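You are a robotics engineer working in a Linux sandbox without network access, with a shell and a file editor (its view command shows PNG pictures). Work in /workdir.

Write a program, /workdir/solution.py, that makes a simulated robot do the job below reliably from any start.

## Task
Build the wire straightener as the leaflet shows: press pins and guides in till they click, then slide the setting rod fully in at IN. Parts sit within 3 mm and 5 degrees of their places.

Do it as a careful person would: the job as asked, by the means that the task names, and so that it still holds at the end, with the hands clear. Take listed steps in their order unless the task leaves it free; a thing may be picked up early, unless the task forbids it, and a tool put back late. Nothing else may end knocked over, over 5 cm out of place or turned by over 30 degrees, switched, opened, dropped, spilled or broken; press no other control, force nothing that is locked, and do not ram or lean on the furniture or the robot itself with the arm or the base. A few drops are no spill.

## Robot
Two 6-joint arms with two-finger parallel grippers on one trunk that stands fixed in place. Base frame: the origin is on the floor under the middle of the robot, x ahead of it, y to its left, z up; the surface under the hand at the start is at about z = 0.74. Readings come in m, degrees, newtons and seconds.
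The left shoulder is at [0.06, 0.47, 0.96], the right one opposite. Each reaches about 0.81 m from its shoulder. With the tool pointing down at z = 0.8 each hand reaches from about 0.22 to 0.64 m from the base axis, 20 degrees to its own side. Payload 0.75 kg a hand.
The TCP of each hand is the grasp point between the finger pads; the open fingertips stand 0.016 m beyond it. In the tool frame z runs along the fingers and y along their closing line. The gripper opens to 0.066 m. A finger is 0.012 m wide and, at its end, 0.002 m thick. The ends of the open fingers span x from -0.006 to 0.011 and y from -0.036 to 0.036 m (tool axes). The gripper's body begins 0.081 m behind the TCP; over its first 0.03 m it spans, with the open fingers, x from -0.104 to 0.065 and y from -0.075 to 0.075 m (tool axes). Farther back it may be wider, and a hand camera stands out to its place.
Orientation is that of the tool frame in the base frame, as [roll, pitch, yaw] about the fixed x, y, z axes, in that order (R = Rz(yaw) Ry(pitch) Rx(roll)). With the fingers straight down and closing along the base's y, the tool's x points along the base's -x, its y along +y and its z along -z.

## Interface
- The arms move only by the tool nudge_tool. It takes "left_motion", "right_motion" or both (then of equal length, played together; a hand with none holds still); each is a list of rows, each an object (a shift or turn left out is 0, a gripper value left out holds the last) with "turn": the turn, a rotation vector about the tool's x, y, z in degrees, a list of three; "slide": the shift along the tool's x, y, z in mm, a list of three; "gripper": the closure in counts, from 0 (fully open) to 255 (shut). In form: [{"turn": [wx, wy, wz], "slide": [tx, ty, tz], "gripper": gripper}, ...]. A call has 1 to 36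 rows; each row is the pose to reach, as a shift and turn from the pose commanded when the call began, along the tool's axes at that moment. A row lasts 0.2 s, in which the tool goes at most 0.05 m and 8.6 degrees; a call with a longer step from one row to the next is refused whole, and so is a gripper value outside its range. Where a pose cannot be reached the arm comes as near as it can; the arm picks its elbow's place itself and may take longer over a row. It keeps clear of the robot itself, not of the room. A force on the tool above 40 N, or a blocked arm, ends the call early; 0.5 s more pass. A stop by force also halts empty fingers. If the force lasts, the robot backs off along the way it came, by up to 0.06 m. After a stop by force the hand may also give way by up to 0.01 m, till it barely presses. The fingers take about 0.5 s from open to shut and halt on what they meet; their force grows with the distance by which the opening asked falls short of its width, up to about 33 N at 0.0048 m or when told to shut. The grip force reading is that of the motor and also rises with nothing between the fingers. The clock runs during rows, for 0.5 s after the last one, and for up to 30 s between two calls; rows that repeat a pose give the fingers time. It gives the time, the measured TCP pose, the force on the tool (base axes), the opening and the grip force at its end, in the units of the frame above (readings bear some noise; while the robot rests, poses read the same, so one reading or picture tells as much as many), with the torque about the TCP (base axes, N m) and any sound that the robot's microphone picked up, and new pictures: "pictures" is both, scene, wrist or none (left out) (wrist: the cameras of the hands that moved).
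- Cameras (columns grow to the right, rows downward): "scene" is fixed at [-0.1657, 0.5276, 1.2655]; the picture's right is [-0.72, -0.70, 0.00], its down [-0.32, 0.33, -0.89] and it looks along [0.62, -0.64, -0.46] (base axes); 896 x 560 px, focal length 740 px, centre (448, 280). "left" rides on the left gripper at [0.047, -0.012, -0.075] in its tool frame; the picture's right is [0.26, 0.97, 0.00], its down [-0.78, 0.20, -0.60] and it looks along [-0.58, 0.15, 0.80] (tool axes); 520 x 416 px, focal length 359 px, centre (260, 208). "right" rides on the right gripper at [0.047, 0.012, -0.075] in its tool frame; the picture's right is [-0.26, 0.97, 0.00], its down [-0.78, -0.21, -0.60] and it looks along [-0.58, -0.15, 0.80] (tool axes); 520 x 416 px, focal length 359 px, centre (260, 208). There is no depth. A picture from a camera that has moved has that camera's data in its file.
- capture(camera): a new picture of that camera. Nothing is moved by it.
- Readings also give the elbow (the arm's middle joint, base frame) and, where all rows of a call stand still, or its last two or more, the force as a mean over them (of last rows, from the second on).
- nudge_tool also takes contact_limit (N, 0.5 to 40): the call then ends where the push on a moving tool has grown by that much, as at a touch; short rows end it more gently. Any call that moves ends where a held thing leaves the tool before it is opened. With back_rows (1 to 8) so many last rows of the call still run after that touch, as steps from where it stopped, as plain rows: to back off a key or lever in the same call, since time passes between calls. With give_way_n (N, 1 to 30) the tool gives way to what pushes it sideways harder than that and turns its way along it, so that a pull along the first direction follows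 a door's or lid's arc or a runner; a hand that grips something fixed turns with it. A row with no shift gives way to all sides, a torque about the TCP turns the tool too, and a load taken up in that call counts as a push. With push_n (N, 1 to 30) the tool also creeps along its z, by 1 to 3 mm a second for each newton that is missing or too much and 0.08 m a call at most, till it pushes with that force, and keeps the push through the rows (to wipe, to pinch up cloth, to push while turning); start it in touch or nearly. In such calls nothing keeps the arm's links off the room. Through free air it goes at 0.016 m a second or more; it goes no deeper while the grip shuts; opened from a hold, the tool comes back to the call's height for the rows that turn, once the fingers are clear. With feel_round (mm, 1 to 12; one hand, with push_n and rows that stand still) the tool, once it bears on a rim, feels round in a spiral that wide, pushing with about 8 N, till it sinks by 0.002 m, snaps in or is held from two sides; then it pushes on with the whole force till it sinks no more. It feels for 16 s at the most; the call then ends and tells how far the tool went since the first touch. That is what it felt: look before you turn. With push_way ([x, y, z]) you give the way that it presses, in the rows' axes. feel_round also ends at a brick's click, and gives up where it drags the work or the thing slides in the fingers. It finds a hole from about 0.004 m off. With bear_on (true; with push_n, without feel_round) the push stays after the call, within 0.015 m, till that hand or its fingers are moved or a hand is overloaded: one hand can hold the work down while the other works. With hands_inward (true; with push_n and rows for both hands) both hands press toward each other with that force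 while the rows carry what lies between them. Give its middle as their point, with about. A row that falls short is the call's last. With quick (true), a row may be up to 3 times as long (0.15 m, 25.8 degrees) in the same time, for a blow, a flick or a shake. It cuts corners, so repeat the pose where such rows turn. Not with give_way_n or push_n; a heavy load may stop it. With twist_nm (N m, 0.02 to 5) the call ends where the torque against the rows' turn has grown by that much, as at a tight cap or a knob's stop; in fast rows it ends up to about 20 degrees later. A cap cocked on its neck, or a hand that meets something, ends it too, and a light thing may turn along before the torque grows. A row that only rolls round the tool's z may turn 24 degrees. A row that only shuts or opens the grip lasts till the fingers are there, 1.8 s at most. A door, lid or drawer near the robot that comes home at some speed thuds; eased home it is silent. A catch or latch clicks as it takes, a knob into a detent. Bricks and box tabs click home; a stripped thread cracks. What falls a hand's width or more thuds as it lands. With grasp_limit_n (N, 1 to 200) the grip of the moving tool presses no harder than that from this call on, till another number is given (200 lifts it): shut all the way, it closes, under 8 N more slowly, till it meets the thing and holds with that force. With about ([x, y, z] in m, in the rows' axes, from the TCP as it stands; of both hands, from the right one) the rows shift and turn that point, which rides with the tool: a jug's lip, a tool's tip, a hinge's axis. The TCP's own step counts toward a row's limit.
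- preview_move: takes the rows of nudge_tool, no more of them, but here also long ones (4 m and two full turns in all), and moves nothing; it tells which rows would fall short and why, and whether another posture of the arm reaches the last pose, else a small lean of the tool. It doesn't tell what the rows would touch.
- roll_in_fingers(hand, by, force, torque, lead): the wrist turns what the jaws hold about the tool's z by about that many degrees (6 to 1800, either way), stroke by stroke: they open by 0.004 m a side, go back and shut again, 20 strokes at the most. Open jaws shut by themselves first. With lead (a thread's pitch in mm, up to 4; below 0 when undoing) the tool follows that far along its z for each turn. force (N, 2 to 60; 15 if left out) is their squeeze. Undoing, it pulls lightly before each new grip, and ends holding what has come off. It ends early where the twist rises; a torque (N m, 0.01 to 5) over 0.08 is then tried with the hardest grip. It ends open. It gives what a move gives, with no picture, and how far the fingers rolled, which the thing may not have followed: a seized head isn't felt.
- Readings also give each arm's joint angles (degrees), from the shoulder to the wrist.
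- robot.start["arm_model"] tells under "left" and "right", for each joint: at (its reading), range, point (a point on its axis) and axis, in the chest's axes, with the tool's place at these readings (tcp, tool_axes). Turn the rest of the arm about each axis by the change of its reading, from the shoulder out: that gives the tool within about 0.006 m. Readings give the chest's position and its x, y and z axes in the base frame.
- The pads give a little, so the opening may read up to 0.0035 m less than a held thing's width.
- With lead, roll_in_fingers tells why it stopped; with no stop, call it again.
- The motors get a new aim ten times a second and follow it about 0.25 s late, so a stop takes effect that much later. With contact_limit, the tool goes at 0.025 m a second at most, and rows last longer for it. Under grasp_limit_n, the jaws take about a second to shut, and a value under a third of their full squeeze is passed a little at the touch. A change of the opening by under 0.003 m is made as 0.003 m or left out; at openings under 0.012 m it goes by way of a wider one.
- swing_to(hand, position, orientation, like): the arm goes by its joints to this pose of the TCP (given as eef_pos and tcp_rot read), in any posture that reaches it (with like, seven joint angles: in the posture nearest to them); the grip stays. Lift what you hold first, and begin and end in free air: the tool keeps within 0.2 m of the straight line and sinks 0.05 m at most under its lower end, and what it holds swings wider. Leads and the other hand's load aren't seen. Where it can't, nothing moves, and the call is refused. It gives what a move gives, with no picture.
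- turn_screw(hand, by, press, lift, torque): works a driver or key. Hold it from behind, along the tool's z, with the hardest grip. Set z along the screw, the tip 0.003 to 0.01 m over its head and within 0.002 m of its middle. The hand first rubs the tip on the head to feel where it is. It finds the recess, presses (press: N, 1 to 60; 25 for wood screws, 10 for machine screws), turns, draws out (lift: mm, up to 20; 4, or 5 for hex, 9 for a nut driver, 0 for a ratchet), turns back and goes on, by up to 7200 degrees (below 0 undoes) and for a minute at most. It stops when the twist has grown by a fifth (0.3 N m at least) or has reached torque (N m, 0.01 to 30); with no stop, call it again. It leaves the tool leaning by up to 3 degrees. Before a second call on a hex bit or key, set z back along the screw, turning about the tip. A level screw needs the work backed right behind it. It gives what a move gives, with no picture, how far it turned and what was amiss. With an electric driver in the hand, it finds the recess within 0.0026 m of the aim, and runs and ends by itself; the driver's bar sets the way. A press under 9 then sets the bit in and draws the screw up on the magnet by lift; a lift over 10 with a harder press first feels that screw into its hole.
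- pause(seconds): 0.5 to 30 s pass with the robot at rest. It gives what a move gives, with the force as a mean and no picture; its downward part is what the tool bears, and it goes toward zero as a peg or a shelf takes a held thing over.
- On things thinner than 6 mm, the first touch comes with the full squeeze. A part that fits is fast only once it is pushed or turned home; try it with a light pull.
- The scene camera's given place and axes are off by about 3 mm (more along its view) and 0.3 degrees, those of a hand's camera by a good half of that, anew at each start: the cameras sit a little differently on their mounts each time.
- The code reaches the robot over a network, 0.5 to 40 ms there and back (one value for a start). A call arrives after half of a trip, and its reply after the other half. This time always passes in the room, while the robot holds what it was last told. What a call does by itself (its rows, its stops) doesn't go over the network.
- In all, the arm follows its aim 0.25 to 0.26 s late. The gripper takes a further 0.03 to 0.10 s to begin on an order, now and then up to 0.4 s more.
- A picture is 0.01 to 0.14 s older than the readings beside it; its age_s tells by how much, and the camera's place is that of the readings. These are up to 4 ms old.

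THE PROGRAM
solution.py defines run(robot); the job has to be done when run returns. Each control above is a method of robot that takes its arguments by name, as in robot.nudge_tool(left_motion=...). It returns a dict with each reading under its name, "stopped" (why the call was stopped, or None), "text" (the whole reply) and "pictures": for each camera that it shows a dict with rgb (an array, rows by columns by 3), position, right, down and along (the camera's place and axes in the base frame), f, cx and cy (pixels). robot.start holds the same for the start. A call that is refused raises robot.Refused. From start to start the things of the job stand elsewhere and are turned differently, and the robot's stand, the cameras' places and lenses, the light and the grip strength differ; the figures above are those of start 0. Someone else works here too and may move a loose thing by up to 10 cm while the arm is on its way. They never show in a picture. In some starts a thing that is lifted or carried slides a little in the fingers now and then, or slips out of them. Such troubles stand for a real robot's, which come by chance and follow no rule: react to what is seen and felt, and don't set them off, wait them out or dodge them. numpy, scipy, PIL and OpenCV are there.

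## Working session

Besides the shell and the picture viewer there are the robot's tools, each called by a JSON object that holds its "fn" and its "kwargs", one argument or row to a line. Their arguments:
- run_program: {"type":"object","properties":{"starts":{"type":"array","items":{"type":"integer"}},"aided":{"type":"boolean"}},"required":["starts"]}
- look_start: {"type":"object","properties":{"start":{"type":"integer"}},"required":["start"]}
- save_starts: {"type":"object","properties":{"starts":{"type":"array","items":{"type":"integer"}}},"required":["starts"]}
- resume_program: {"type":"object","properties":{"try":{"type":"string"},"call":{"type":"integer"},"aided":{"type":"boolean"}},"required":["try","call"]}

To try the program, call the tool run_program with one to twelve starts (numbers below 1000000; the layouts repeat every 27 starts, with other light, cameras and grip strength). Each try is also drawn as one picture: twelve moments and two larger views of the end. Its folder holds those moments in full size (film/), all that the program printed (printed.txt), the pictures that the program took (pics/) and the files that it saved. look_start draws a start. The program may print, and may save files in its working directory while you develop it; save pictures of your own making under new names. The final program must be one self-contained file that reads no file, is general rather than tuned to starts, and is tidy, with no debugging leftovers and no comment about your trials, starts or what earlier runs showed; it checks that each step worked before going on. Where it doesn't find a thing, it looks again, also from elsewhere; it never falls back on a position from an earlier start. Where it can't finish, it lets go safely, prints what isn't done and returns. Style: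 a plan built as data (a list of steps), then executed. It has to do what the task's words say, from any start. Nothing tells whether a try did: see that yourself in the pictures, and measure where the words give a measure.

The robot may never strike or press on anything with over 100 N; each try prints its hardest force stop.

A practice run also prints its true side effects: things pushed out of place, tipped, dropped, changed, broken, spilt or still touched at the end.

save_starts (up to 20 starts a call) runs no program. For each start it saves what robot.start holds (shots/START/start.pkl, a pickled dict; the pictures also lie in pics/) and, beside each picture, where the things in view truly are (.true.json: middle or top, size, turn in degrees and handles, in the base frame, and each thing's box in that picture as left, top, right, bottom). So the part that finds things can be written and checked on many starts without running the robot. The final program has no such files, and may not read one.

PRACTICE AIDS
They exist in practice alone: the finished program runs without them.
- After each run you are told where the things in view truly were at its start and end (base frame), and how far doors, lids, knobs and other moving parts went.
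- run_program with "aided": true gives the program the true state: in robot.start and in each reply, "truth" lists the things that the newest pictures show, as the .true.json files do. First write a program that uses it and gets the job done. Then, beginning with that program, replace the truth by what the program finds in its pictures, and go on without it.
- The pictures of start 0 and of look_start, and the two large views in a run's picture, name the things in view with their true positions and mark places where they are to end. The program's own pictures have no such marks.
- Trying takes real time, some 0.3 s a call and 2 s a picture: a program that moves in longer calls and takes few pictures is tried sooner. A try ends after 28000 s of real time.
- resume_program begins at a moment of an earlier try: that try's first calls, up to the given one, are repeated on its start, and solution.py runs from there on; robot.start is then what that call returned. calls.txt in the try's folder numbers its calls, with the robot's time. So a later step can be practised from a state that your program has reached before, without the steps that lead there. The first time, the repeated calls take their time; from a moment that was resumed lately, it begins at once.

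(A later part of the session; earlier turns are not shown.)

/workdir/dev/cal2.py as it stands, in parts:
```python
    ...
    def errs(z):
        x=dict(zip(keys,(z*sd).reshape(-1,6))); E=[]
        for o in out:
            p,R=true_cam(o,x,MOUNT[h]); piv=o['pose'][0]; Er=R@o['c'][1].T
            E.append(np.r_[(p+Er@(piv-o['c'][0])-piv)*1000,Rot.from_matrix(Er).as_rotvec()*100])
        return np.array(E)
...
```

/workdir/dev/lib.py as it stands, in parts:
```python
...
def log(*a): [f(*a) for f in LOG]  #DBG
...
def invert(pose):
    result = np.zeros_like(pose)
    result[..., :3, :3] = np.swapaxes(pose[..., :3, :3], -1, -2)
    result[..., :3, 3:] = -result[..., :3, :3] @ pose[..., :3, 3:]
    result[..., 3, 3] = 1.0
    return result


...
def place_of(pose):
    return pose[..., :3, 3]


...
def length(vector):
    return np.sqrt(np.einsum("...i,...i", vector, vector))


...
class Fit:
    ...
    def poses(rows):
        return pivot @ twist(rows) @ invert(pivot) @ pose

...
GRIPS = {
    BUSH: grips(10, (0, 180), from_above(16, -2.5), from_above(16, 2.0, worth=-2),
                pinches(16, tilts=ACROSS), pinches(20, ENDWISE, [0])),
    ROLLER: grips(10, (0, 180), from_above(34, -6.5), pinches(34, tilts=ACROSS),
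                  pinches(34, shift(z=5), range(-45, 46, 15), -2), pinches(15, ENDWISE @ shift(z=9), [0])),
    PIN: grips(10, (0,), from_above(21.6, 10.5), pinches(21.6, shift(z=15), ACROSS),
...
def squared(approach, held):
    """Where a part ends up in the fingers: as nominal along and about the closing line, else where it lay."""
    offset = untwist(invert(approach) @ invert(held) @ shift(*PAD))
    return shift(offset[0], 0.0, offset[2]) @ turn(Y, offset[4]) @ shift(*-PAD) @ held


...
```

```bash
cd /workdir && awk '/^MOVE guide/{f=1} f' runs/031_start1087/log.txt | grep -v '^      #' | grep -v -E '^  bed|track|POINT' | cut -c1-190 | head -150
```

```text
MOVE guide right [571.1 -26.1 762.3] [505.8 -43.9 765. ] worth 11.0 tilt 44 t 1077
  refit guide [-3.8  4.6 -0.1] 0.73 86
    settle [-0.1  0.6 -0.6]
  gripped 29.8 of 26.4 from 38.4 [-0.1  0.6 -0.6]
SETBACK Setback the fingers missed the guide
  refind bed [-0.  -0.   0.   0.1 -0.  -0.2] 0.63 1767
  CHECK guide [-1.6  1.2  2.9] 0.29 169 3
  ASTRAY [-11.6  51.8 100.5] 0.61 64
REVIEW missing [0, 0, 0, 0, 0] bed [550.  144.8 762. ] -89.02
MOVE guide left [567.3 -21.6 762.5] [375.8 336.1 765. ] worth 11.4 tilt 47 t 1131
  refit guide [ 1.8 -1.  -1. ] 0.57 104
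    settle [-0.9  0.5 -0.7]
  gripped 30.0 of 26.4 from 46.4 [-0.9  0.5 -0.7]
SETBACK Setback the fingers missed the guide
  refind bed [ 0.2 -0.2  0.1  0.1  0.1 -0.1] 0.63 1714
  CHECK guide [-1.8  0.7  0.4] 0.29 113 3
  ASTRAY [-10.   24.3 112.2] 0.61 58
REVIEW missing [0, 0, 0, 0, 0] bed [549.9 144.6 762. ] -89.07
MOVE guide left [569.  -22.6 762.7] [375.8 336.1 765. ] worth 8.9 tilt 48 t 1181
  refit guide [ 1.5 -0.6 -1.7] 0.48 91
SETBACK Setback the guide lies otherwise than thought
  refind bed [-0.1  0.1  0.1  0.2  0.1 -0. ] 0.64 1699
  CHECK guide [-2.   0.5  1.1] 0.27 112 3
  ASTRAY [-10.8  29.6 108.9] 0.60 54
REVIEW missing [0, 0, 0, 0, 0] bed [549.9 144.7 762. ] -89.08
MOVE guide right [570.6 -23.1 762.7] [415.8 -33.9 769.4] worth 14.8 tilt 42 t 1221
  refit guide [-1.7  2.6 -1. ] 0.80 84
SETBACK Setback the guide lies otherwise than thought
  refind bed [-0.1  0.3  0.3  0.1  0.  -0. ] 0.63 1771
  CHECK guide [-3.3  1.   4. ] 0.30 122 3
  ASTRAY [ -9.2  37.6 100. ] 0.56 80
REVIEW missing [0, 0, 0, 0, 0] bed [550.2 144.8 762. ] -89.10
MOVE guide right [568.9 -20.6 762.1] [545.8 -13.9 765. ] worth 8.5 tilt 45 t 1270
  refit guide [-0.1 -0.8 -0.5] 0.77 96
    settle [-0.7  2.4 -0.6]
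  gripped 29.8 of 26.4 from 46.4 [-0.7  2.4 -0.6]
SETBACK Setback the fingers missed the guide
  refind bed [ 0.   0.1  0.2  0.2 -0.   0. ] 0.64 1767
  CHECK guide [-2.7  1.   4. ] 0.34 169 3
  ASTRAY [ -9.1  36.9 100.1] 0.56 81
REVIEW missing [0, 0, 0, 0, 0] bed [550.3 144.8 762. ] -89.05
MOVE guide right [568.8 -21.4 762.2] [545.8 -13.9 765. ] worth 5.8 tilt 45 t 1318
  refit guide [ 2.6 -0.2 -0.4] 0.76 91
    settle [-0.5 -0.4 -0.1]
  gripped 29.8 of 26.4 from 46.4 [-0.5 -0.4 -0.1]
SETBACK Setback the fingers missed the guide
  refind bed [-0.1  0.1  0.3  0.2  0.  -0. ] 0.64 1772
  CHECK guide [-3.3  1.1  4.3] 0.31 119 3
  ASTRAY [-11.2  59.5  98.4] 0.60 61
REVIEW missing [0, 0, 0, 0, 0] bed [550.4 144.9 762. ] -89.06
MOVE guide left [571.5 -21.6 762.3] [415.8 346.1 765. ] worth 5.7 tilt 46 t 1366
  refit guide [ 1.7 -1.4 -1.2] 0.48 95
SETBACK Setback the guide lies otherwise than thought
  refind bed [ 0.3 -0.2  0.3  0.3 -0.  -0. ] 0.64 1707
  CHECK guide [1.3 0.1 0.5] 0.30 92 3
  ASTRAY [  5.6   9.6 133.9] 0.58 69
REVIEW missing [0, 0, 0, 0, 0] bed [550.2 144.6 762. ] -89.09
MOVE guide right [573.1 -23.1 762.7] [415.8 -53.9 769.4] worth 12.1 tilt 42 t 1402
  refit guide [-1.4  2.3 -1.3] 0.80 84
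SETBACK Setback the guide lies otherwise than thought
  refind bed [-0.1 -0.   0.3  0.1 -0.1  0.1] 0.64 1772
  CHECK guide [-3.3  1.1  3.7] 0.31 119 3
  ASTRAY [-11.3  68.7  97.2] 0.57 57
REVIEW missing [0, 0, 0, 0, 0] bed [550.2 144.8 762. ] -89.03
MOVE guide right [571.7 -20.7 762. ] [505.8 -43.9 765. ] worth 3.0 tilt 45 t 1452
  refit guide [-0.2 -0.7 -0.3] 0.75 96
    settle [-0.5  0.2 -0.2]
  gripped 29.8 of 26.4 from 46.4 [-0.5  0.2 -0.2]
SETBACK Setback the fingers missed the guide
  refind bed [-0.  -0.1  0.3  0.2 -0.  -0.1] 0.64 1772
  CHECK guide [-2.5  1.1  4.1] 0.32 169 3
  ASTRAY [-11.4  43.5 102.4] 0.58 60
REVIEW missing [0, 0, 0, 0, 0] bed [550.1 144.8 762. ] -89.09
MOVE guide left [571.5 -21.4 762.2] [375.8 336.1 765. ] worth 3.0 tilt 46 t 1500
  refit guide [ 2.4 -0.9 -1.2] 0.47 91
SETBACK Setback the guide lies otherwise than thought
  refind bed [0.3 0.2 0.2 0.2 0.  0. ] 0.64 1717
  CHECK guide [-2.2  0.3  1.5] 0.30 72 3
  ASTRAY [-15.1   1.2   2.4] 0.63 26
REVIEW missing [0, 0, 0, 0, 0] bed [550.2 144.5 762. ] -89.09
MOVE guide left [574.  -22.3 762.6] [445.8 346.1 769.4] worth 11.5 tilt 47 t 1538
  refit guide [-0.8  1.6 -0.9] 0.48 106
    settle [ 0.5 -2.3  0.1]
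  gripped 16.8 of 17.6 from 37.6 [ 0.5 -2.3  0.1]
  gauge [-9.6 -0.2 -4.7  1.1 29.1  0. ] 0.32 0.52 59
SETBACK Setback the guide has slid in the fingers
  gauge [-9.6 -0.4 -4.9  0.4 29.1  0.1] 0.22 0.48 59
  gauge [-13.7   1.1   8.5   0.   44.4   0.2] 0.41 0.61 60
    sink 26.8 lag 2.42
  refit guide [ 1.7  2.7 -0.4] 0.29 83
SETBACK Missing [478.7  47.8 746. ]
  refind bed [-0.4 -0.2 -0.2  0.1  0.1 -0. ] 0.61 1731
  CHECK guide [-2.4  0.3  1.6] 0.22 106 3
  ASTRAY [ -2.2   5.  103.7] 0.42 152
   search [494.7  69.8 750. ] 0.73 guide 0.65 447
REVIEW missing [0, 0, 0, 0, 0] bed [550.  144.9 762. ] -89.09
MOVE guide left [491.9  68.  749.4] final worth 11.5 tilt 32 t 1600
  refit guide [ 0.3 -0.3 -1. ] 0.83 56
    settle [-2.2 -0.8  1.2]
    settle [-0.3  0.2  2.4]
    settle [ 0.1 -1.1  2. ]
    settle [-0.5 -2.2  1.7]
    settle [-1.4  0.2  1.2]
  gripped 11.6 of 12.0 from 28.0 [-1.4  0.2  1.2]
  gauge [ 3.9  0.2 -5.6  0.7  0.5 -1.1] 0.74 0.91 33
  gauge [-0.5  0.1  1.8  0.  -0.2 -0.3] 0.71 0.71 33
  post across 1.00 shown 0.80 at 230 room 45 of 89
    aim [0.6 1.2] -7.2 0.2
  gauge [ 0.1 -0.  -0.6  0.1 -0.2 -0.2] 0.86 0.86 33
  cross 0.00 [-10  21  22  26  33  35  28  19  14  10 -19] [-2.5  0.7 -0.4] 0.86 33 0.66 49
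  ENTRY [-0.6  3.2 -7.6] [ 3.4  1.3 -8.8] [ 3.1  3.3 -8.8]
    aim [4.8 1.1] -8.8 1.8
    aim [ 0.7 -0.6] -10.1 0.4
    aim [0.2 0.3] -11.4 0.3
    sink 12.6 lag -0.14
    sink 9.0 lag -0.22
    sink 6.8 lag -0.27
    sink 3.9 lag -0.30
    sink 1.3 lag -0.38
    sink -0.3 lag -0.31
  LANDED guide [-1.3  0.  -2.9] tilt 60
    bear 2 [-1.4  0.2 -7.5] [-1.1, 3.3, 5.1]
  SUNK 7.5 of 6.5
  CHECK guide [2.2 0.7 2.1] 0.68 118 2
    aim [0.5 0.6] -10.9 0.4
    sink 15.0 lag -0.61
    sink 13.3 lag -0.41
    sink 10.6 lag -0.28
    sink 7.7 lag -0.29
    sink 7.0 lag -0.07
    sink 3.9 lag -0.43
    sink 4.1 lag -0.23
    sink 4.0 lag -0.05
    sink 3.5 lag -0.10
    sink 3.5 lag 0.15
    sink 3.2 lag 0.20
    bear 4 [ 0.8 -2.8 -1.1] [-0.6, -0.7, 11.1]
    bear 8 [ 1.4 -3.  -1.3] [4.0, -3.4, 15.6]
    bear 12 [ 1.3 -2.9 -1.3] [-0.7, 0.0, 18.6]
    bear 16 [ 1.4 -2.8 -1.5] [-0.9, 0.7, 22.6]
      [heard: snap]
    bear 20 [ 1.2 -2.2 -2.2] [1.1, -1.0, 25.9]
  PRESSED 2.2 1
MOVE guide right [ 466.3 -174.8  746.1] [415.8 -53.9 762. ] worth 17.7 tilt 0 t 1677
  refit guide [-0.2 -0.   0.3] 0.75 84
    settle [-0.5  0.2  0.5]
  gripped 17.4 of 17.6 from 33.6 [-0.5  0.2  0.5]
  gauge [-0.5 -0.5 -6.   0.2  1.   0.3] 0.72 0.72 69
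  gauge [ 0.6  0.1 -2.   0.  -0.2 -0.2] 0.77 0.77 68
    sink 4.6 lag -0.47
```

```bash
cd /workdir && export OMP_NUM_THREADS=1 && grep -A1 -E "refit guide" runs/031_start1087/log.txt | grep -E "#|refit" | paste - - | head -14; cat dev/ov.py; grep -n -i "guide" src/e_models.py src/h_find.py src/i_grips.py
```

```text
  refit guide [-3.8  4.6 -0.1] 0.73 86	      #242 c772
  refit guide [ 1.8 -1.  -1. ] 0.57 104	      #252 c795
  refit guide [ 1.5 -0.6 -1.7] 0.48 91	      #262 c817
  refit guide [-1.7  2.6 -1. ] 0.80 84	      #272 c832
  refit guide [-0.1 -0.8 -0.5] 0.77 96	      #282 c849
  refit guide [ 2.6 -0.2 -0.4] 0.76 91	      #292 c870
  refit guide [ 1.7 -1.4 -1.2] 0.48 95	      #302 c893
  refit guide [-1.4  2.3 -1.3] 0.80 84	      #312 c908
  refit guide [-0.2 -0.7 -0.3] 0.75 96	      #322 c925
  refit guide [ 2.4 -0.9 -1.2] 0.47 91	      #332 c947
  refit guide [-0.8  1.6 -0.9] 0.48 106	      #342 c961
  refit guide [ 1.7  2.7 -0.4] 0.29 83	      #346 c978
  refit guide [ 0.3 -0.3 -1. ] 0.83 56	      #356 c988
  refit guide [-0.2 -0.   0.3] 0.75 84	      #369 c1049
import sys,pickle,cv2,numpy as np,glob
# ov.py RUN n[:r] ... ; r=0 whole picture
d=sorted(glob.glob('/workdir/runs/%s*'%sys.argv[1]))[0]; ims=[]; S=416
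for a in sys.argv[2:]:
    n,r=(list(map(int,a.split(':')))+[70])[:2]; tag,jpg,uv,ok,c=pickle.load(open(d+"/ov/%04d.pkl"%n,"rb"))[:5]; im=cv2.imdecode(jpg,1)
    if r==0: c=np.array(im.shape[1::-1])/2; r=im.shape[1]/2
    s=S/2/r; im=cv2.warpAffine(im,np.array([[s,0,(r-c[0])*s],[0,s,(r-c[1])*s]]),(S,S),flags=cv2.INTER_CUBIC)
    for p,g in zip((uv-c+r)*s,ok): cv2.circle(im,(int(round(p[0])),int(round(p[1]))),1,(0,255,0) if g else (255,0,255),-1)
    cv2.putText(im,'%d %s'%(n,tag),(3,15),0,.55,(0,255,255),2); ims.append(im)
k=min(4,len(ims)); ims+=[ims[0]*0]*(-len(ims)%k); cv2.imwrite('/workdir/dbg/a.png',np.vstack([np.hstack(ims[i:i+k]) for i in range(0,len(ims),k)]))
src/e_models.py:66:        tilts = {"pin": (35, 50, 65, 95, 110, 125, 145), "guide": range(22, 180, 22), "rod": (82, 94, 100)}
src/e_models.py:69:                for roll in ((0, 45, 90, 135) if self.name == "guide" else (0,))]
src/e_models.py:122:GUIDE = Model("guide", [box((-6, 6), (-9, 9), (-13.4, 13.2))],
src/e_models.py:128:GUIDE_FOOT = lattice([0], (-5, 0, 5), (-8, -11))
src/e_models.py:281:    """Like `fit`; a guide whose hole is in view is also tried end for end and, if it lies flat, across."""
src/e_models.py:283:        foot = carry(found.pose, GUIDE_FOOT)
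src/e_models.py:289:    if model is GUIDE and any(abs(unit(view.eye - place_of(pose)) @ found.pose[:3, X]) > 0.3 for view in views):
src/h_find.py:5:KIT = {ROD: 1, BUSH: 5, GUIDE: 2, ROLLER: 5, PIN: 5}
src/i_grips.py:18:        return self.model in (PIN, GUIDE)
src/i_grips.py:32:        """Whether a part at a pose in the bed has entered; a rod that near the hole cannot be beside its guide."""
src/i_grips.py:40:GUIDES = [Seat(GUIDE, shift(x, 0.0, 3.0), 10.0, 5.0, (3.5,), 1.2) for x in SLOTS]
src/i_grips.py:96:    GUIDE: grips(180, (0,), pinches(26.4, ENDWISE), pinches(26.4, shift(y=4) @ ENDWISE, range(-175, 180, 10), -2), *[
src/i_grips.py:107:    if model is GUIDE:
src/i_grips.py:207:        """For each arm, the options on a loose part; a guide also squares itself in fingers that come askew."""
src/i_grips.py:215:        if thing.model is GUIDE and self.least == NO:
src/i_grips.py:217:                other, askew = self.options(arm, GUIDE, way, skew=skew, extra=4.0)
src/i_grips.py:379:                                + ROLLERS * (thing.model is not BUSH) + PINS * (thing.model in (PIN, GUIDE))}
src/i_grips.py:444:                    self.awkward(seat, pose) for seat in GUIDES + [WIRE_PATH] if seat not in scene.fitted):
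```

```bash
cd /workdir && export OMP_NUM_THREADS=1 && python dev/ov.py 031_start1087 242:50 252:50 262:50 272:50 282:50 292:50 302:50 342:50; sed -n 112,135p src/e_models.py; sed -n 255,296p src/e_models.py; sed -n 78,112p src/i_grips.py
```

```text
                        for radius, side, chamfer, count in ((8, 1, 0.75, 24), (5.15, -1, 0.7, 16))]),
             ((8, -9, 9, 8),), ("bronze", "orange"), ((10, 0, 0, 1), (8, 90, 0, 180)), 0.55, (5.15, 9.3))
ROLLER = Model("roller", [drum(17, (-7.5, 7.5), 24)],
               np.vstack([rim(radius, 7.5 * end, side, end, chamfer, count) for end in (1, -1)
                          for radius, side, chamfer, count in ((17, 1, 0.45, 36), (8.2, -1, 0.75, 20))]),
               ((17, 4, 7, 2), (17, -7, -4, 2)), ("plain",), ((7.5, 0, 0, 1), (17, 90, 0, 180)), 0.6, (8.2, 6.75))
PIN = Model("pin", [drum(11, (10, 20)), drum(5, (-20, 10), 10)],
            np.vstack([rim(10.8, 20, 1, 1, 0.6, 28), rim(10.8, 10, 1, -1, 0.5, 28), rim(5, -20, 1, -1, 1.0, 12)]),
            ((10.8, 10.5, 19, 4), (5, -16, 9, 11)), ("plain",), ((8.8, 79, 0, 360), (8, 0, 0, 1), (20, 180, 0, 1)))
WIRE_HOLE = shift(z=4.5)
GUIDE = Model("guide", [box((-6, 6), (-9, 9), (-13.4, 13.2))],
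              np.vstack([placed(shift(z=-0.15), block(np.array([6, 9, 13.3]), 2.6, 0.35))] + [
                  placed(WIRE_HOLE @ turn(Y, 90 * side), drawn(circle(0, 0, 6, 5.5, 24))) for side in (1, -1)] + [
                  placed(turn(Z, yaw), drawn(line((x, -y, -4.5), (x, y, -4.5), 9), (1.0, 0.0, 0.0)))
                  for yaw, x, y in ((0, 6, 9), (90, 9, 6), (180, 6, 9), (270, 9, 6))]), (), ("brass",),
              ((6, 90, 0, 360), (13.4, 0, 0, 180), (9, 90, 90, 360), (13.2, 180, 0, 180)), ends=(0, 180))
GUIDE_FOOT = lattice([0], (-5, 0, 5), (-8, -11))
ROD_TIP = 193.0
ROD = Model("rod", [drum(6.5, (-15, 15))] + [drum(2, zs, 6) for zs in pairwise(np.linspace(-ROD_TIP, -15, 9))],
            np.vstack([rim(6.4, 15, 1, 1, 0.8, 20), rim(6.4, -15, 1, -1, 0.8, 20), rim(2, -ROD_TIP, 1, -1, 0.5, 6)]),
            ((6.4, -14, 14, 10), (2, -186, -16, 30)), ("red",), ((6.5, 88.5, 0, 360),), 0.45)

ROW = 17.25
HOLES = [(-50.0, ROW), (-25.0, -ROW), (0.0, ROW), (25.0, -ROW), (50.0, ROW)]
            scores = sum(agreement(view, poses(guesses), seen[::1 + len(seen) // 50], slack)
                         for view, seen in edges.items())
            starts = guesses[np.argsort(-scores)[:kept]]
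            edges = edges_at(starts[0]) or edges
    best = Fit(pose, 0.0, 0)
    for x in starts:
        for reach in (4.0, 2.5, 1.5):
            edges = edges_at(x)
            matches = []
            for view, seen in edges.items():
                pixels, normals = view.normals(*posed(poses(x), seen))
                offset, clarity = view.edge_search(pixels, normals, reach)
                found = clarity > 0.25
                matches.append((view, seen[found, :3], (pixels + offset[:, None] * normals)[found], normals[found]))
            if not matches:
                break
            x, _, left = solve(misfit, spread, x, 0.3 + reach / 4, 2)
        else:
            count = sum(map(len, edges.values()))
            support = np.exp(-0.5 * left ** 2).sum() / count
            if support > best.support:
                best = Fit(poses(x), support, count)
    return best


def fit_part(model, pose, views, spread, others=(), axes=None, draws=0):
    """Like `fit`; a guide whose hole is in view is also tried end for end and, if it lies flat, across."""
    def merit(found):
        foot = carry(found.pose, GUIDE_FOOT)
        paints = [paint for view in views for paint in view.paint_at(foot)[view.shows(foot, others)] if paint]
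        brass = (paints.count(PAINT_NUMBERS["brass"]) + 1) / (len(paints) + 2)
        return found.merit + 3.0 * brass + 0.6 * found.pose[Z, Z]   # it seldom stands on its head

    found = fit(model, pose, views, spread, others, axes, draws)
    if model is GUIDE and any(abs(unit(view.eye - place_of(pose)) @ found.pose[:3, X]) > 0.3 for view in views):
        angles = (180, 90, -90) if abs(found.pose[Z, X]) > 0.95 else (180,)
        turns = [turn(X, 180), *WIRE_HOLE @ turn(X, np.array(angles)) @ invert(WIRE_HOLE)]
        flipped = max((fit(model, found.pose @ turned, views, spread, others, axes) for turned in turns), key=merit)
        return flipped if merit(flipped) > merit(found) + 0.5 else found
    return found
    return [shift(z=lowest - carry(poses, FINGERTIP)[..., Z].min(-1)) @ poses, *rest]


def grips(spin, flips, *families):
    spins, flip = combinations(np.arange(0, 360, spin), flips)
    return Grips(*map(np.concatenate, zip(*families)), turn(X, flip) @ turn(Z, spins))


ACROSS = (-120, -105, -90, -75, 75, 90, 105, 120)
ENDWISE = turn(X, 90)
GRIPS = {
    BUSH: grips(10, (0, 180), from_above(16, -2.5), from_above(16, 2.0, worth=-2),
                pinches(16, tilts=ACROSS), pinches(20, ENDWISE, [0])),
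    ROLLER: grips(10, (0, 180), from_above(34, -6.5), pinches(34, tilts=ACROSS),
                  pinches(34, shift(z=5), range(-45, 46, 15), -2), pinches(15, ENDWISE @ shift(z=9), [0])),
    PIN: grips(10, (0,), from_above(21.6, 10.5), pinches(21.6, shift(z=15), ACROSS),
               pinches(10, shift(z=-3), ACROSS + (-135, 135)), pinches(40, ENDWISE, [0]),
               pinches(10, shift(z=15) @ ENDWISE @ shift(z=11.5), [0], -2)),
    GUIDE: grips(180, (0,), pinches(26.4, ENDWISE), pinches(26.4, shift(y=4) @ ENDWISE, range(-175, 180, 10), -2), *[
        family for width, frame in ((17.6, turn(Z, 0)), (12, turn(Z, 90))) for family in (
            from_above(width, 1.0, frame), from_above(width, 5.0, frame, -2), pinches(width, frame),
            pinches(width, frame @ shift(z=7), worth=-2), pinches(width, frame @ shift(z=-7), worth=-2))]),
    ROD: grips(10, (0,), pinches(13, shift(z=3), range(-105, -34, 5), best=-65.0),
               pinches(13, tilts=range(-135, 136, 15)))}
SKEWS = shift(*PAD) @ twist(np.pad(lattice((0, -18, 18), [0], (0, -18, 18)), ((0, 0), (3, 0)))) @ shift(*-PAD)


def levelled(model, pose):
    """A round part's pose, spun so that its y is level."""
    if model is GUIDE:
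        return pose
    axis = pose[:3, Z]
    return shift(*place_of(pose)) @ turn(Z, heading(axis)) @ turn(Y, angle_between(axis, UP))
```

View /workdir/dbg/a.png

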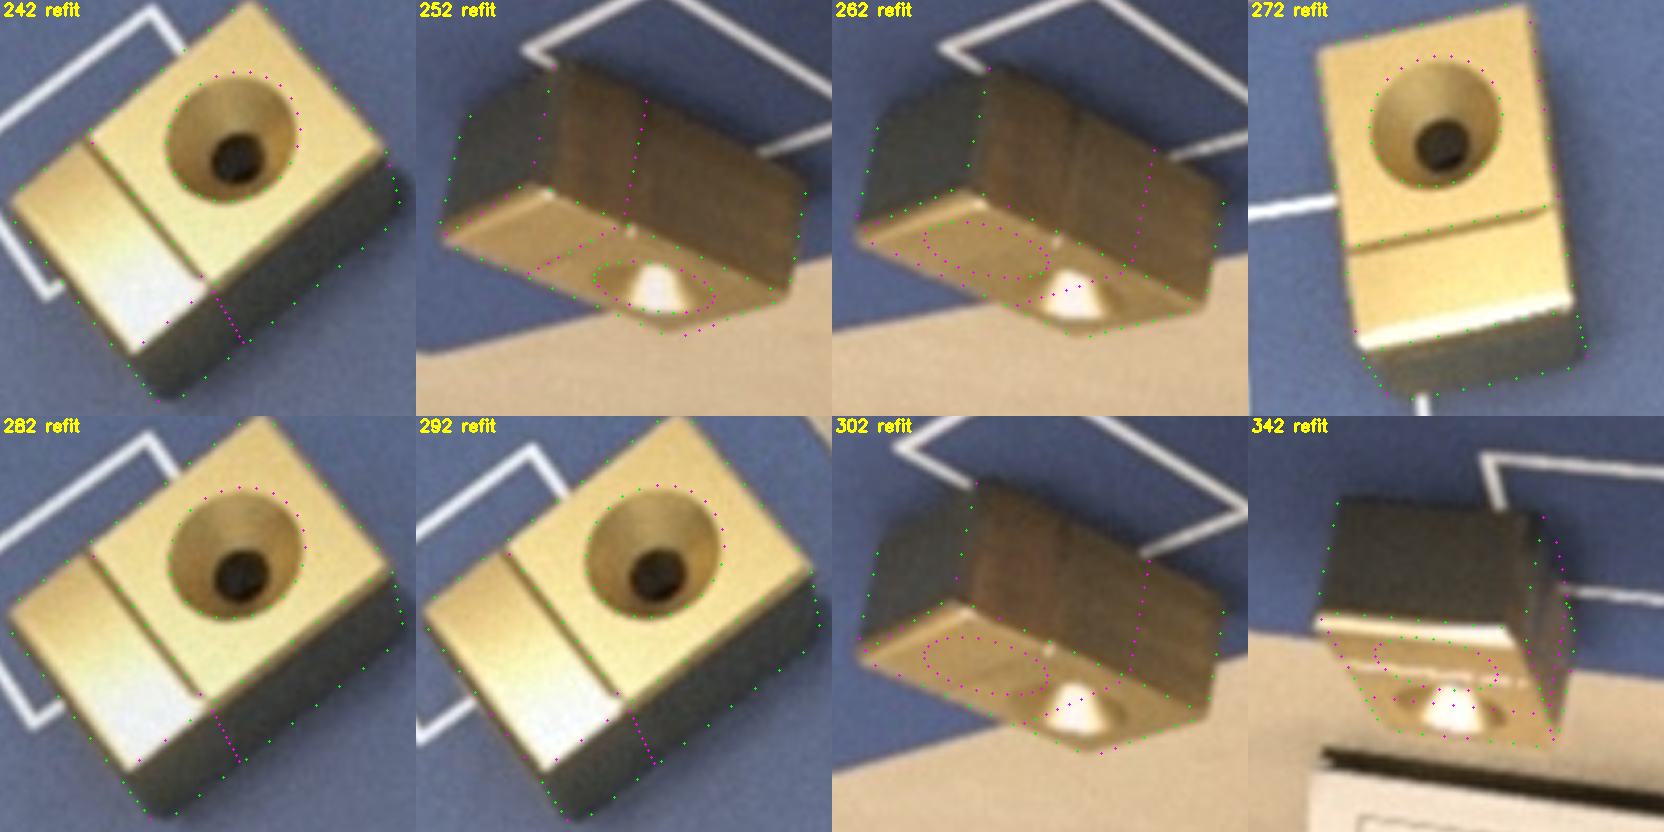

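```bash
cd /workdir && for f in runs/02[0-7]*/log.txt runs/031*/log.txt; do grep -B1 "missed the" $f 2>/dev/null | grep gripped | sed "s|^|$(echo $f | cut -d/ -f2)|"; done | cut -c1-90; echo; cat runs/02[0-7]*/log.txt runs/031*/log.txt | grep -E "gripped .* of (26.4|17.6|12.0) " | awk '{print $4, $6, ($2-$4>1?"jam":($2-$4<-3?"miss":"ok"))}' | sort | uniq -c; sed -n 150,290p src/i_grips.py
```

```text
022_start17  gripped 0.0 of 21.6 from 41.6 [ 1.5 -2.2 -1.4]
023_start115  gripped 17.4 of 26.4 from 34.4 [ 1.   1.7 -0.2]
023_start115  gripped 30.0 of 26.4 from 46.4 [-0.2  0.4  0.4]
023_start115  gripped 30.0 of 26.4 from 46.4 [ 0.6  1.5 -0.7]
023_start115  gripped 30.0 of 26.4 from 46.4 [-1.  -1.4  0.1]
027_start1060  gripped 29.9 of 26.4 from 38.4 [-1.   0.2  0. ]
027_start1069  gripped 0.0 of 21.6 from 41.6 [-0.3 -0.5 -3. ]
027_start1069  gripped 17.0 of 26.4 from 42.4 [ 0.2 -0.4 -0.1]
031_start1087  gripped 29.8 of 26.4 from 38.4 [-0.1  0.6 -0.6]
031_start1087  gripped 30.0 of 26.4 from 46.4 [-0.9  0.5 -0.7]
031_start1087  gripped 29.8 of 26.4 from 46.4 [-0.7  2.4 -0.6]
031_start1087  gripped 29.8 of 26.4 from 46.4 [-0.5 -0.4 -0.1]
031_start1087  gripped 29.8 of 26.4 from 46.4 [-0.5  0.2 -0.2]
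031_start1089  gripped 27.5 of 26.4 from 36.4 [ 0.8 -0.2  0.1]

      1 12.0 22.0 ok
      2 12.0 26.0 ok
     38 12.0 28.0 ok
      1 17.6 21.6 ok
     20 17.6 23.6 ok
     12 17.6 25.6 ok
      3 17.6 27.6 ok
      5 17.6 29.6 ok
      1 17.6 31.6 ok
     76 17.6 33.6 ok
      3 17.6 37.6 ok
      3 26.4 30.4 ok
      4 26.4 32.4 ok
      1 26.4 34.4 miss
      4 26.4 34.4 ok
      1 26.4 36.4 jam
      5 26.4 36.4 ok
      2 26.4 38.4 jam
      3 26.4 38.4 ok
      1 26.4 42.4 miss
     21 26.4 42.4 ok
      7 26.4 46.4 jam
@dataclass
class Move:
    """One hand takes a part to a pose."""
    worth: float
    arm: Arm
    thing: Thing
    approach: np.ndarray   # the tool in the part's frame as the fingers shut
    held: np.ndarray       # the part in the tool's frame after that
    width: float
    stop: np.ndarray       # where the part is put down on its way; None if it goes into the bed


# ------------------------------------------------------------------ planning

class Planner:
    """Chooses parts, hands and grips."""

    def __init__(self, arms, scene):
        self.arms, self.scene = arms, scene
        self.least, self.margin = CHOOSY
        self.shunned = []   # arms with tool poses that led to a setback

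    def rate(self, arm, tools, widths, obstacles, lift):
        """Ease of each tool pose plus the room that the hand has there; NO where it does not fit."""
        worth = ease(arm, tools, lift, self.margin)
        widths = np.broadcast_to(widths, worth.shape)
        tests = (1.5, 4, self.margin, 0.8), (1.5, 12, NO, 0.4), (15, 4, self.margin, 0.2)
        for width in np.unique(widths):
            for rise, extra, least, weight in tests:
                chosen = (worth > NO) & (widths == width)
                gaps = arm.gaps(moved(tools[chosen], rise * UP), width + extra, obstacles, 5.0)
                worth[chosen] += np.where(gaps > least, weight * np.clip(gaps, 0, 5), NO)
        for pose in (pose for owner, pose in self.shunned if owner is arm):
            alike = tools[..., :3, Z] @ pose[:3, Z] + abs(tools[..., :3, Y] @ pose[:3, Y]) > 1.85
            worth[alike & (length(place_of(tools) - place_of(pose)) < 25)] -= 4.0 if self.least == NO else np.inf
        return worth

    def along(self, arm, way, local, widths, lift):
        """The worth of tool poses in a part's frame all along a way: its poses, each with the things to ignore."""
        worth = np.full(local.shape[:-2], np.inf)
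        widths = np.broadcast_to(widths, worth.shape)
        for pose, *without in way:
            open_ = worth > NO
            obstacles = self.scene.near(place_of(pose), 200.0, *without)
            worth[open_] = np.minimum(worth[open_], self.rate(arm, pose @ local[open_], widths[open_], obstacles, lift))
        return worth

    def options(self, arm, model, way, chosen=True, lift=LIFT, skew=np.eye(4), extra=0.0):
        """Each grip's worth on a part that goes a way, and the tool's pose in the part's frame."""
        table = GRIPS[model]
        local = table.symmetries @ table.poses[:, None] @ skew
        chosen = chosen & (table.worth > self.least)
        worth = np.full(local.shape[:2], NO)
        worth[chosen] = self.along(arm, way, local[chosen], table.widths[chosen, None] + extra, lift)
        return worth.max(1), local[np.arange(len(local)), worth.argmax(1)]

    def picks(self, thing):
        """For each arm, the options on a loose part; a guide also squares itself in fingers that come askew."""
        clearance = self.scene.clearance(thing)
        thing.pose = moved(levelled(thing.model, thing.pose), -clearance * (abs(clearance) < 2.5) * UP)
        way = [(thing.pose, thing)]
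        on_bench = self.scene.ground(thing.place[None])[0] == BENCH
        if self.margin > 0 and on_bench and not self.scene.ours(thing.place, 45):
            way += [(pose, thing, self.scene.station) for pose in moved(thing.pose, SPARE_ROOM)]
        picks = {arm: self.options(arm, thing.model, way) for arm in self.arms}
        if thing.model is GUIDE and self.least == NO:
            for (arm, (worth, local)), skew in product(picks.items(), SKEWS[1:]):
                other, askew = self.options(arm, GUIDE, way, skew=skew, extra=4.0)
                better = other - 4.0 > worth
                worth[better], local[better] = other[better] - 4.0, askew[better]
        return picks

    def way_into(self, seat):
        rods = [thing for thing in self.scene.loose if thing.model is seat.model is ROD]
        return [(self.scene.bed.pose @ seat.pose @ shift(z=left), *rods) for left in seat.way]

    def seatings(self, seat):
        """For each arm, each grip's worth at a seat."""
        table, way = GRIPS[seat.model], self.way_into(seat)
        last, *without = way[0]
        gaps = seat.model.shape.gaps(last @ shift(z=np.arange(0, max(seat.way[-1], seat.depth) + 8, 8)),
                                     self.scene.solids(*self.scene.work(), *without))
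        blocked = gaps.min() < (4.0 if seat.model is ROD else 0.5)
        chosen = (table.seating > NO) & (not blocked)
        return {arm: table.seating + self.options(arm, seat.model, way, chosen, seat.lift)[0] for arm in self.arms}

    def direct(self, thing, picks, seatings, stop=None):
        moves, table = [], GRIPS[thing.model]
        for arm, (worth, local) in picks.items():
            best = np.argmax(worth + seatings[arm])
            moves.append(Move(worth[best] + seatings[arm][best], arm, thing, local[best],
                              invert(table.poses[best]), table.widths[best], stop))
        return max(moves, key=lambda move: move.worth)

    def delivery(self, arm, part, width, way, lift=LIFT):
        """The best turn of a part in hand, of those that leave it the same, for going a way; None if none does."""
        turns = GRIPS[part.model].symmetries
        for self.least, self.margin in (MAKESHIFT, TIGHT):
            worth = self.along(arm, way, turns @ invert(part.pose), width, lift)
            if worth.max() > NO:
                return turns[worth.argmax()]
        return None

    def free_spots(self, *without):
        """Level places with room around them, and how much."""
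        scene = self.scene
        spots = scene.middle + lattice(np.arange(-200, 201, 10), np.arange(-300, 301, 10), [0])
        spots[:, Z] = scene.ground(spots)
        room = np.where(scene.ours(spots, 45.0) & np.isin(spots[:, Z], (BENCH, TRAY_TOP))
                        & (scene.ground(spots[:, None] + square(24, 24)) == spots[:, Z:]).all(1), 60.0, 0.0)
        for solid in scene.solids(*without):
            higher = solid.corners[:, Z].max() > spots[:, Z] + 1
            room[higher] = np.minimum(room[higher], solid.distance(spots[higher] + 10 * UP))
        for socket in carry(scene.trays[1].pose, np.pad(PIN_SOCKETS, ((0, 0), (0, 1)))):
            room[length(spots - socket) < 30] = 0.0
        chosen = []
        for k in np.argsort(-room)[:np.count_nonzero(room > 26)]:
            if (length(spots[chosen] - spots[k]) > 35).all():
                chosen.append(k)
        return spots[chosen], room[chosen]

    def has_room(self, model, poses, *without):
        """Which poses leave a part clear of other things, all over one top and away from the bench's edge."""
        points = carry(poses, model.shape.points[::3])
        grounds = self.scene.ground(points)
        return ((grounds == grounds[:, :1]).all(-1) & self.scene.ours(points, 15.0).all(-1)
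                & (model.shape.gaps(moved(poses, 3.0 * UP), self.scene.solids(*without), 2.0) > 1.0))

    def stops(self, model, spots, *without):
        """For each steady way to lie: that pose, level poses at the spots to carry it, and their spots."""
        for height, tilt, roll, period in model.rests:
            if tilt != 180 and (model is not PIN or tilt):
                spot, yaw = combinations(np.arange(len(spots)), np.arange(0, period, 20))
                places = shift(*spots[spot].T) @ turn(Z, yaw)
                rest = shift(z=height) @ turn(Y, tilt) @ turn(Z, roll)
                fits = self.has_room(model, places @ rest, *without)
                yield rest, places[fits], spot[fits]

    def prospects(self, model, rest, stops, worths):
        """For each stop, roughly the best that some arm makes of it with the grips it may use."""
        table = GRIPS[model]
```

```bash
cd /workdir && sed -n 290,400p src/i_grips.py; sed -n 44,78p src/i_grips.py; grep -n "def untwist" -A6 src/a_geometry.py; grep -n "^PAD" src/*.py
```

```text
        table = GRIPS[model]
        floor = [box((-500, 500), (-500, 500), (-50, 0))]
        best = np.full(len(stops), NO)
        for arm, worth in worths.items():
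            kinds, spins = combinations(np.flatnonzero(worth > NO), np.arange(len(table.symmetries)))
            tools = rest @ table.symmetries[spins] @ table.poses[kinds]
            fine = tools[:, Z, Z] < -0.45
            for width in np.unique(table.widths[kinds]):
                chosen = fine & (table.widths[kinds] == width)
                fine[chosen] = arm.gaps(tools[chosen], width + 8, floor, 1.0) > 0.3
            ranked = np.flatnonzero(fine)[np.argsort(-worth[kinds[fine]])]
            ranked = ranked[::1 + len(ranked) * len(stops) // 30000]
            if ranked.size:
                ways = ease(arm, stops[:, None] @ tools[ranked], LIFT, self.margin) + worth[kinds[ranked]]
                best = np.maximum(best, ways.max(1))
        return best

    def by_way_of_stop(self, thing, picks, seatings=None):
        """The move to a place on the bench, from where the part can be seated if that is asked for."""
        model, table = thing.model, GRIPS[thing.model]
        spots, room = self.free_spots(thing)
        firsts = {arm: worth + table.worth for arm, (worth, _) in picks.items()}
        stops = []
        for rest, places, spot in self.stops(model, spots, thing):
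            worth = self.prospects(model, rest, places, firsts) + room[spot] / 15
            worth -= length(spots[spot] - thing.place) / 200 + 5.0 * (model in (BUSH, ROLLER)) * (rest[Z, Z] < 0.5)
            if seatings is not None:
                fine = worth > NO
                worth[fine] += self.prospects(model, rest, places[fine], seatings)
            for k in np.unique(spot[worth > NO]):
                best = np.argmax(np.where(spot == k, worth, NO))
                stops.append((worth[best], places[best] @ rest))
        moves = []
        for rough, stop in sorted(stops, key=lambda pair: -pair[0])[:12]:
            there = {arm: self.options(arm, model, [(stop, thing)], (firsts[arm] > NO) | (
                seatings is not None and seatings[arm] > NO)) for arm in self.arms}
            move = self.direct(thing, picks, {arm: table.worth + there[arm][0] for arm in self.arms}, stop)
            onward = 0.0 if seatings is None else self.direct(thing, there, seatings).worth
            move.worth = (move.worth + onward + rough) / 3
            moves += [move] if move.worth > NO else []
            if len(moves) == 3:
                break
        return max(moves, key=lambda move: move.worth, default=None)

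    def toward(self, seat):
        """Moves that take a part to a seat: straight there, by one stop, by two."""
        seatings, table = self.seatings(seat), GRIPS[seat.model]
        if max(worth.max() for worth in seatings.values()) == NO:
            return
        picks = {thing: self.picks(thing) for thing in self.scene.loose if thing.model is seat.model}
        move = max((self.direct(thing, picks[thing], seatings) for thing in picks), key=lambda move: move.worth)
        yield move if move.worth > NO else None
        firsts = {thing: max(worth.max() for worth, _ in picks[thing].values()) for thing in picks}
        things = [thing for thing in sorted(picks, key=firsts.get, reverse=True) if firsts[thing] > NO]
        for thing in things:
            yield self.by_way_of_stop(thing, picks[thing], seatings)
        steep = np.where(table.seating > table.worth - 1.85, table.worth, NO)
        for thing in things if self.least == NO else ():
            yield self.by_way_of_stop(thing, picks[thing], dict.fromkeys(self.arms, steep))

    def plan(self, seat):
        """The next move toward filling a seat, if need be one that takes another part out of the way."""
        wanted = np.array([thing.place for thing in self.scene.loose if thing.model is seat.model])
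        strays = [thing for thing in self.scene.loose if thing.place[Z] > BED_TOP
                  and BED_TOP in self.scene.ground(carry(thing.pose, thing.model.core))]
        for self.least, self.margin in (CHOOSY, MAKESHIFT, TIGHT):
            moves = chain((self.by_way_of_stop(stray, self.picks(stray)) for stray in strays),
                          self.toward(seat) if len(wanted) else ())
            move = next(filter(None, moves), None)
            if move:
                return move
        if not len(wanted):
            raise Missing(self.scene.bed.place)
        for other in self.scene.loose:
            by_seat = length(place_of(self.scene.bed.pose @ seat.pose) - other.place) < 70
            by_part = other.model is not seat.model and length(wanted - other.place).min() < 70
            if other.model is not ROD and (by_seat or by_part):
                move = self.by_way_of_stop(other, self.picks(other))
                if move:
                    return move
        raise Setback("no grip takes a %s to its seat" % seat.model.name)

    def clearing(self):
        """A move for a part by the bed that no grip could take once the bed has filled up, or None."""
        scene, (self.least, self.margin) = self.scene, MAKESHIFT
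        for thing in scene.loose:
            if thing.model is not ROD and scene.bed.solids[0].distance(thing.place) < 90:
                picks, fitted = self.picks(thing), scene.fitted
                scene.fitted = {seat: Thing(seat.model, scene.bed.pose @ seat.pose) for seat in BUSHES
                                + ROLLERS * (thing.model is not BUSH) + PINS * (thing.model in (PIN, GUIDE))}
                hemmed = max(worth.max() for worth, _ in self.picks(thing).values()) == NO
                move = self.by_way_of_stop(thing, picks) if hemmed else None
                scene.fitted = fitted
                if move:
                    return move
        return None

    def any_stop(self, arm, part, width):
        """The nearest pose on the bench in which the hand can leave the part that it holds."""
        spots, _ = self.free_spots()
        as_held = shift(*-place_of(arm.tool() @ part.pose)) @ arm.tool() @ part.pose
        as_held = moved(as_held, -carry(as_held, part.model.shape.points)[:, Z].min() * UP)
        spots = spots[np.argsort(length(spots - arm.point(PAD)))]
        lying = [places @ rest for rest, places, _ in self.stops(part.model, spots)]
        as_held, turns = moved(as_held, spots), GRIPS[part.model].symmetries
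        for drop, stops in product((0.0, 3.0, 6.0), lying + [as_held[self.has_room(part.model, as_held)]]):
            stops = moved(stops, drop * UP)
            for stop in stops[(ease(arm, stops[:, None] @ turns @ invert(part.pose), LIFT, 4.0) > NO).any(-1)][:40]:
                if self.delivery(arm, part, width, [(stop,)]) is not None:
                    return stop
        raise Setback("there is no place to put the %s down" % part.model.name)
@dataclass
class Grips:
    """Poses of the tool in a part's frame, and the turns that leave the part looking the same."""
    poses: np.ndarray
    widths: np.ndarray
    worth: np.ndarray
    seating: np.ndarray   # what a grip is worth for setting the part into the bed
    symmetries: np.ndarray


# Where a part may sit on the pads (tool x and z), and what that is worth.
PAD_PLACES = np.array([(3, 10, 0), (3, 12, -0.6), (3, 13.5, -1.0), (-0.5, 12, -2.5), (6.5, 12, -2.5)])
PAD = np.array([3.0, 0.0, 10.0])
FINGERTIP = lattice((-2.0, 8.5), (-2.0, 2.0), (16.0,))
NO = -np.inf
LIFT = 30.0
AWKWARD = 4.0   # with no better grip at a seat, the bed is moved

# Levels of care: the least worth of a grip, and the margin to obstacles (mm) and to the joints' ends (degrees).
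CHOOSY, MAKESHIFT, TIGHT = (-1.5, 1.5), (NO, 1.5), (NO, -0.5)
SPARE_ROOM = lattice((-3, 3), (-3, 3), (-3,))   # round a grip on a part that a nudge could send off the bench


def pinches(width, frame=np.eye(4), tilts=range(-180, 180, 15), worth=0.0, best=None):
    """Grips that close along the frame's y; with a best tilt they serve for seating too."""
    tilt, place = combinations(tilts, range(len(PAD_PLACES)))
    x, z, firmness = PAD_PLACES[place].T
    seating = np.full(len(tilt), NO) if best is None else worth + firmness - abs(tilt - best) / 25.0
    return [frame @ turn(Y, 180 - tilt) @ shift(-x, 0.0, -z), np.full(len(tilt), width), worth + firmness, seating]


def from_above(width, lowest, frame=np.eye(4), worth=0.0):
    """Grips for seating, which keep the fingertips at a height in the part's frame."""
    poses, *rest = pinches(width, frame, range(-55, 61, 5), worth, 0.0)
    return [shift(z=lowest - carry(poses, FINGERTIP)[..., Z].min(-1)) @ poses, *rest]
73:def untwist(pose):
74-    """The six numbers of poses."""
75-    turns = Rotation.from_matrix(pose[..., :3, :3].reshape(-1, 3, 3)).as_rotvec(degrees=True)
76-    return np.concatenate([pose[..., :3, 3], turns.reshape(pose.shape[:-2] + (3,))], -1)
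77-
78-
79-def invert(pose):
src/i_grips.py:55:PAD_PLACES = np.array([(3, 10, 0), (3, 12, -0.6), (3, 13.5, -1.0), (-0.5, 12, -2.5), (6.5, 12, -2.5)])
src/i_grips.py:56:PAD = np.array([3.0, 0.0, 10.0])
```

```bash
cd /workdir && export OMP_NUM_THREADS=1 && python - <<'E'
import sys,glob,re; sys.path.insert(0,'dev')
import numpy as np, lib as L
for m in (L.BUSH,L.ROLLER,L.PIN,L.GUIDE,L.ROD):
    T=L.GRIPS[m]; errs=[]; ang=[]
    rng=np.random.default_rng(0)
    for _ in range(1500):
        P=T.poses[rng.integers(len(T.poses))]; S=T.symmetries[rng.integers(len(T.symmetries))]
        h=L.squared(S@P,L.invert(P)); t=L.invert(S@P)
        errs.append(L.length(L.place_of(h)-L.place_of(t))); ang.append(np.degrees(np.arccos(min(1,abs(h[:3,2]@t[:3,2])))))
    print(m.name,np.percentile(errs,[50,75,90,99]).round(1),np.percentile(ang,[50,75,90,99]).round(1))
rows=[]
for f in sorted(glob.glob('runs/031*/log.txt')+glob.glob('runs/027*/log.txt')):
    ls=[l for l in open(f) if not l.startswith('      ')]
    kind=None
    for a,b in zip(ls,ls[1:]):
        if a.startswith('MOVE'): kind=a.split()[1]
        if a.startswith('  gripped') and b.startswith('  gauge'):
            v=list(map(float,re.findall(r'-?\d+\.?\d*',b))); w=a.split()
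            rows.append((kind,float(w[5])-float(w[3]),*v))
for k in ('bush','roller','pin','guide','rod'):
    R=np.array([r[1:] for r in rows if r[0]==k]); d=np.hypot(R[:,1],R[:,3])
    print(k,len(R),'offset pct',np.percentile(d,[50,75,90,99]).round(1),'n>3.5:',(d>3.5).sum(),'low support',(R[:,8]<0.5).sum(),'extra',np.unique(R[:,0].round(),return_counts=True))
E
grep -B12 "do not get to" runs/031*/log.txt | grep -v "      #" | cut -c1-160
```

```text
bush [ 2.   6.2 11.  19.7] [ 0.  32.6 64.3 90. ]
roller [ 1.1  3.2  6.4 15.6] [ 0.  31.3 64.3 90. ]
pin [0.6 2.7 5.1 7.5] [0. 0. 0. 0.]
guide [0.  2.1 6.2 8.1] [0. 0. 0. 0.]
rod [1.  2.9 4.9 7.5] [0. 0. 0. 0.]
bush 100 offset pct [0.7 1.  1.8 2.9] n>3.5: 1 low support 0 extra (array([10., 12., 14., 16., 18., 20.]), array([ 3,  1,  4, 18,  4, 70]))
roller 108 offset pct [1.1 1.8 2.8 6.2] n>3.5: 3 low support 0 extra (array([ 8., 10., 12., 14., 16., 18., 20.]), array([ 1,  5,  5,  4, 23,  1, 69]))
pin 106 offset pct [1.  1.5 2.9 5.9] n>3.5: 8 low support 0 extra (array([ 8., 10., 12., 14., 16., 18., 20.]), array([ 5,  3,  6,  9, 49,  2, 32]))
guide 64 offset pct [1.8 2.9 5.7 8.9] n>3.5: 12 low support 0 extra (array([ 4.,  6.,  8., 10., 12., 14., 16., 20.]), array([ 1, 14,  6,  2,  2,  1, 37,  1]))
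rod 18 offset pct [1.  1.6 2.5 3.2] n>3.5: 0 low support 0 extra (array([16., 20.]), array([ 4, 14]))
runs/031_start1089/log.txt-POINT c157 t276 ('bush', 1) done 4
runs/031_start1089/log.txt-MOVE bush right [ 515.3 -121.7  750.1] [ 386.5 -196.6  766. ] worth 16.9 tilt 6 t 276
runs/031_start1089/log.txt-  refit bush [-0.3  0.2 -0.1] 0.91 83
runs/031_start1089/log.txt-    track [-1.6 -0.2  7.4] [ 0.1 -0.5  0.1  0.1  0.1  0.1] [15.1, 10.3, -4.0]
runs/031_start1089/log.txt-    track [ 0.   0.8 -3.1] [ 0.1 -0.5  0.4  0.1 -0.3  0.1] [-0.1, 0.1, 1.5]
runs/031_start1089/log.txt-    track [ 0.9 -0.3 -2.1] [ 0.   0.  -0.3  0.1  0.3  0.1] [1.5, 1.6, 2.7]
runs/031_start1089/log.txt-    settle [ 0.9 -0.3 -2.1]
runs/031_start1089/log.txt-    settle [-0.7 -2.3  2.8]
runs/031_start1089/log.txt-    settle [ 2.   0.6 -1.7]
runs/031_start1089/log.txt-    settle [-0.2 -1.4  5. ]
runs/031_start1089/log.txt-    settle [-0.7 -2.2  4. ]
runs/031_start1089/log.txt:SETBACK Setback the fingers do not get to the bush
--
runs/031_start1090/log.txt-POINT c285 t463 ('roller', 9) done 8
runs/031_start1090/log.txt-MOVE roller left [474.3 118.8 747.6] final worth 11.3 tilt 45 t 463
runs/031_start1090/log.txt-  refit roller [ 0.1  0.1 -1. ] 0.70 76
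runs/031_start1090/log.txt-    track [ 2.9  0.1 -0.4] [ 0.1 -0.1  0.1  0.2  0.   0.1] [2.2, -0.2, 2.7]
runs/031_start1090/log.txt-    track [-1.7  1.9 -1.3] [ 0.   0.1  0.1  0.3  0.2 -0. ] [3.4, -1.8, 2.2]
runs/031_start1090/log.txt-    track [ 2.4 -0.9 -2.4] [ 0.3  0.1 -0.   0.2  0.1 -0.1] [-6.1, 5.3, 8.1]
runs/031_start1090/log.txt-    settle [ 2.4 -0.9 -2.4]
runs/031_start1090/log.txt-    settle [ 2.4 -0.3 -2.3]
runs/031_start1090/log.txt-    settle [ 1.9  0.7 -2.1]
runs/031_start1090/log.txt-    settle [ 1.2  0.9 -1.6]
runs/031_start1090/log.txt-    settle [-9.4 -2.3  9.3]
runs/031_start1090/log.txt:SETBACK Setback the fingers do not get to the roller
```

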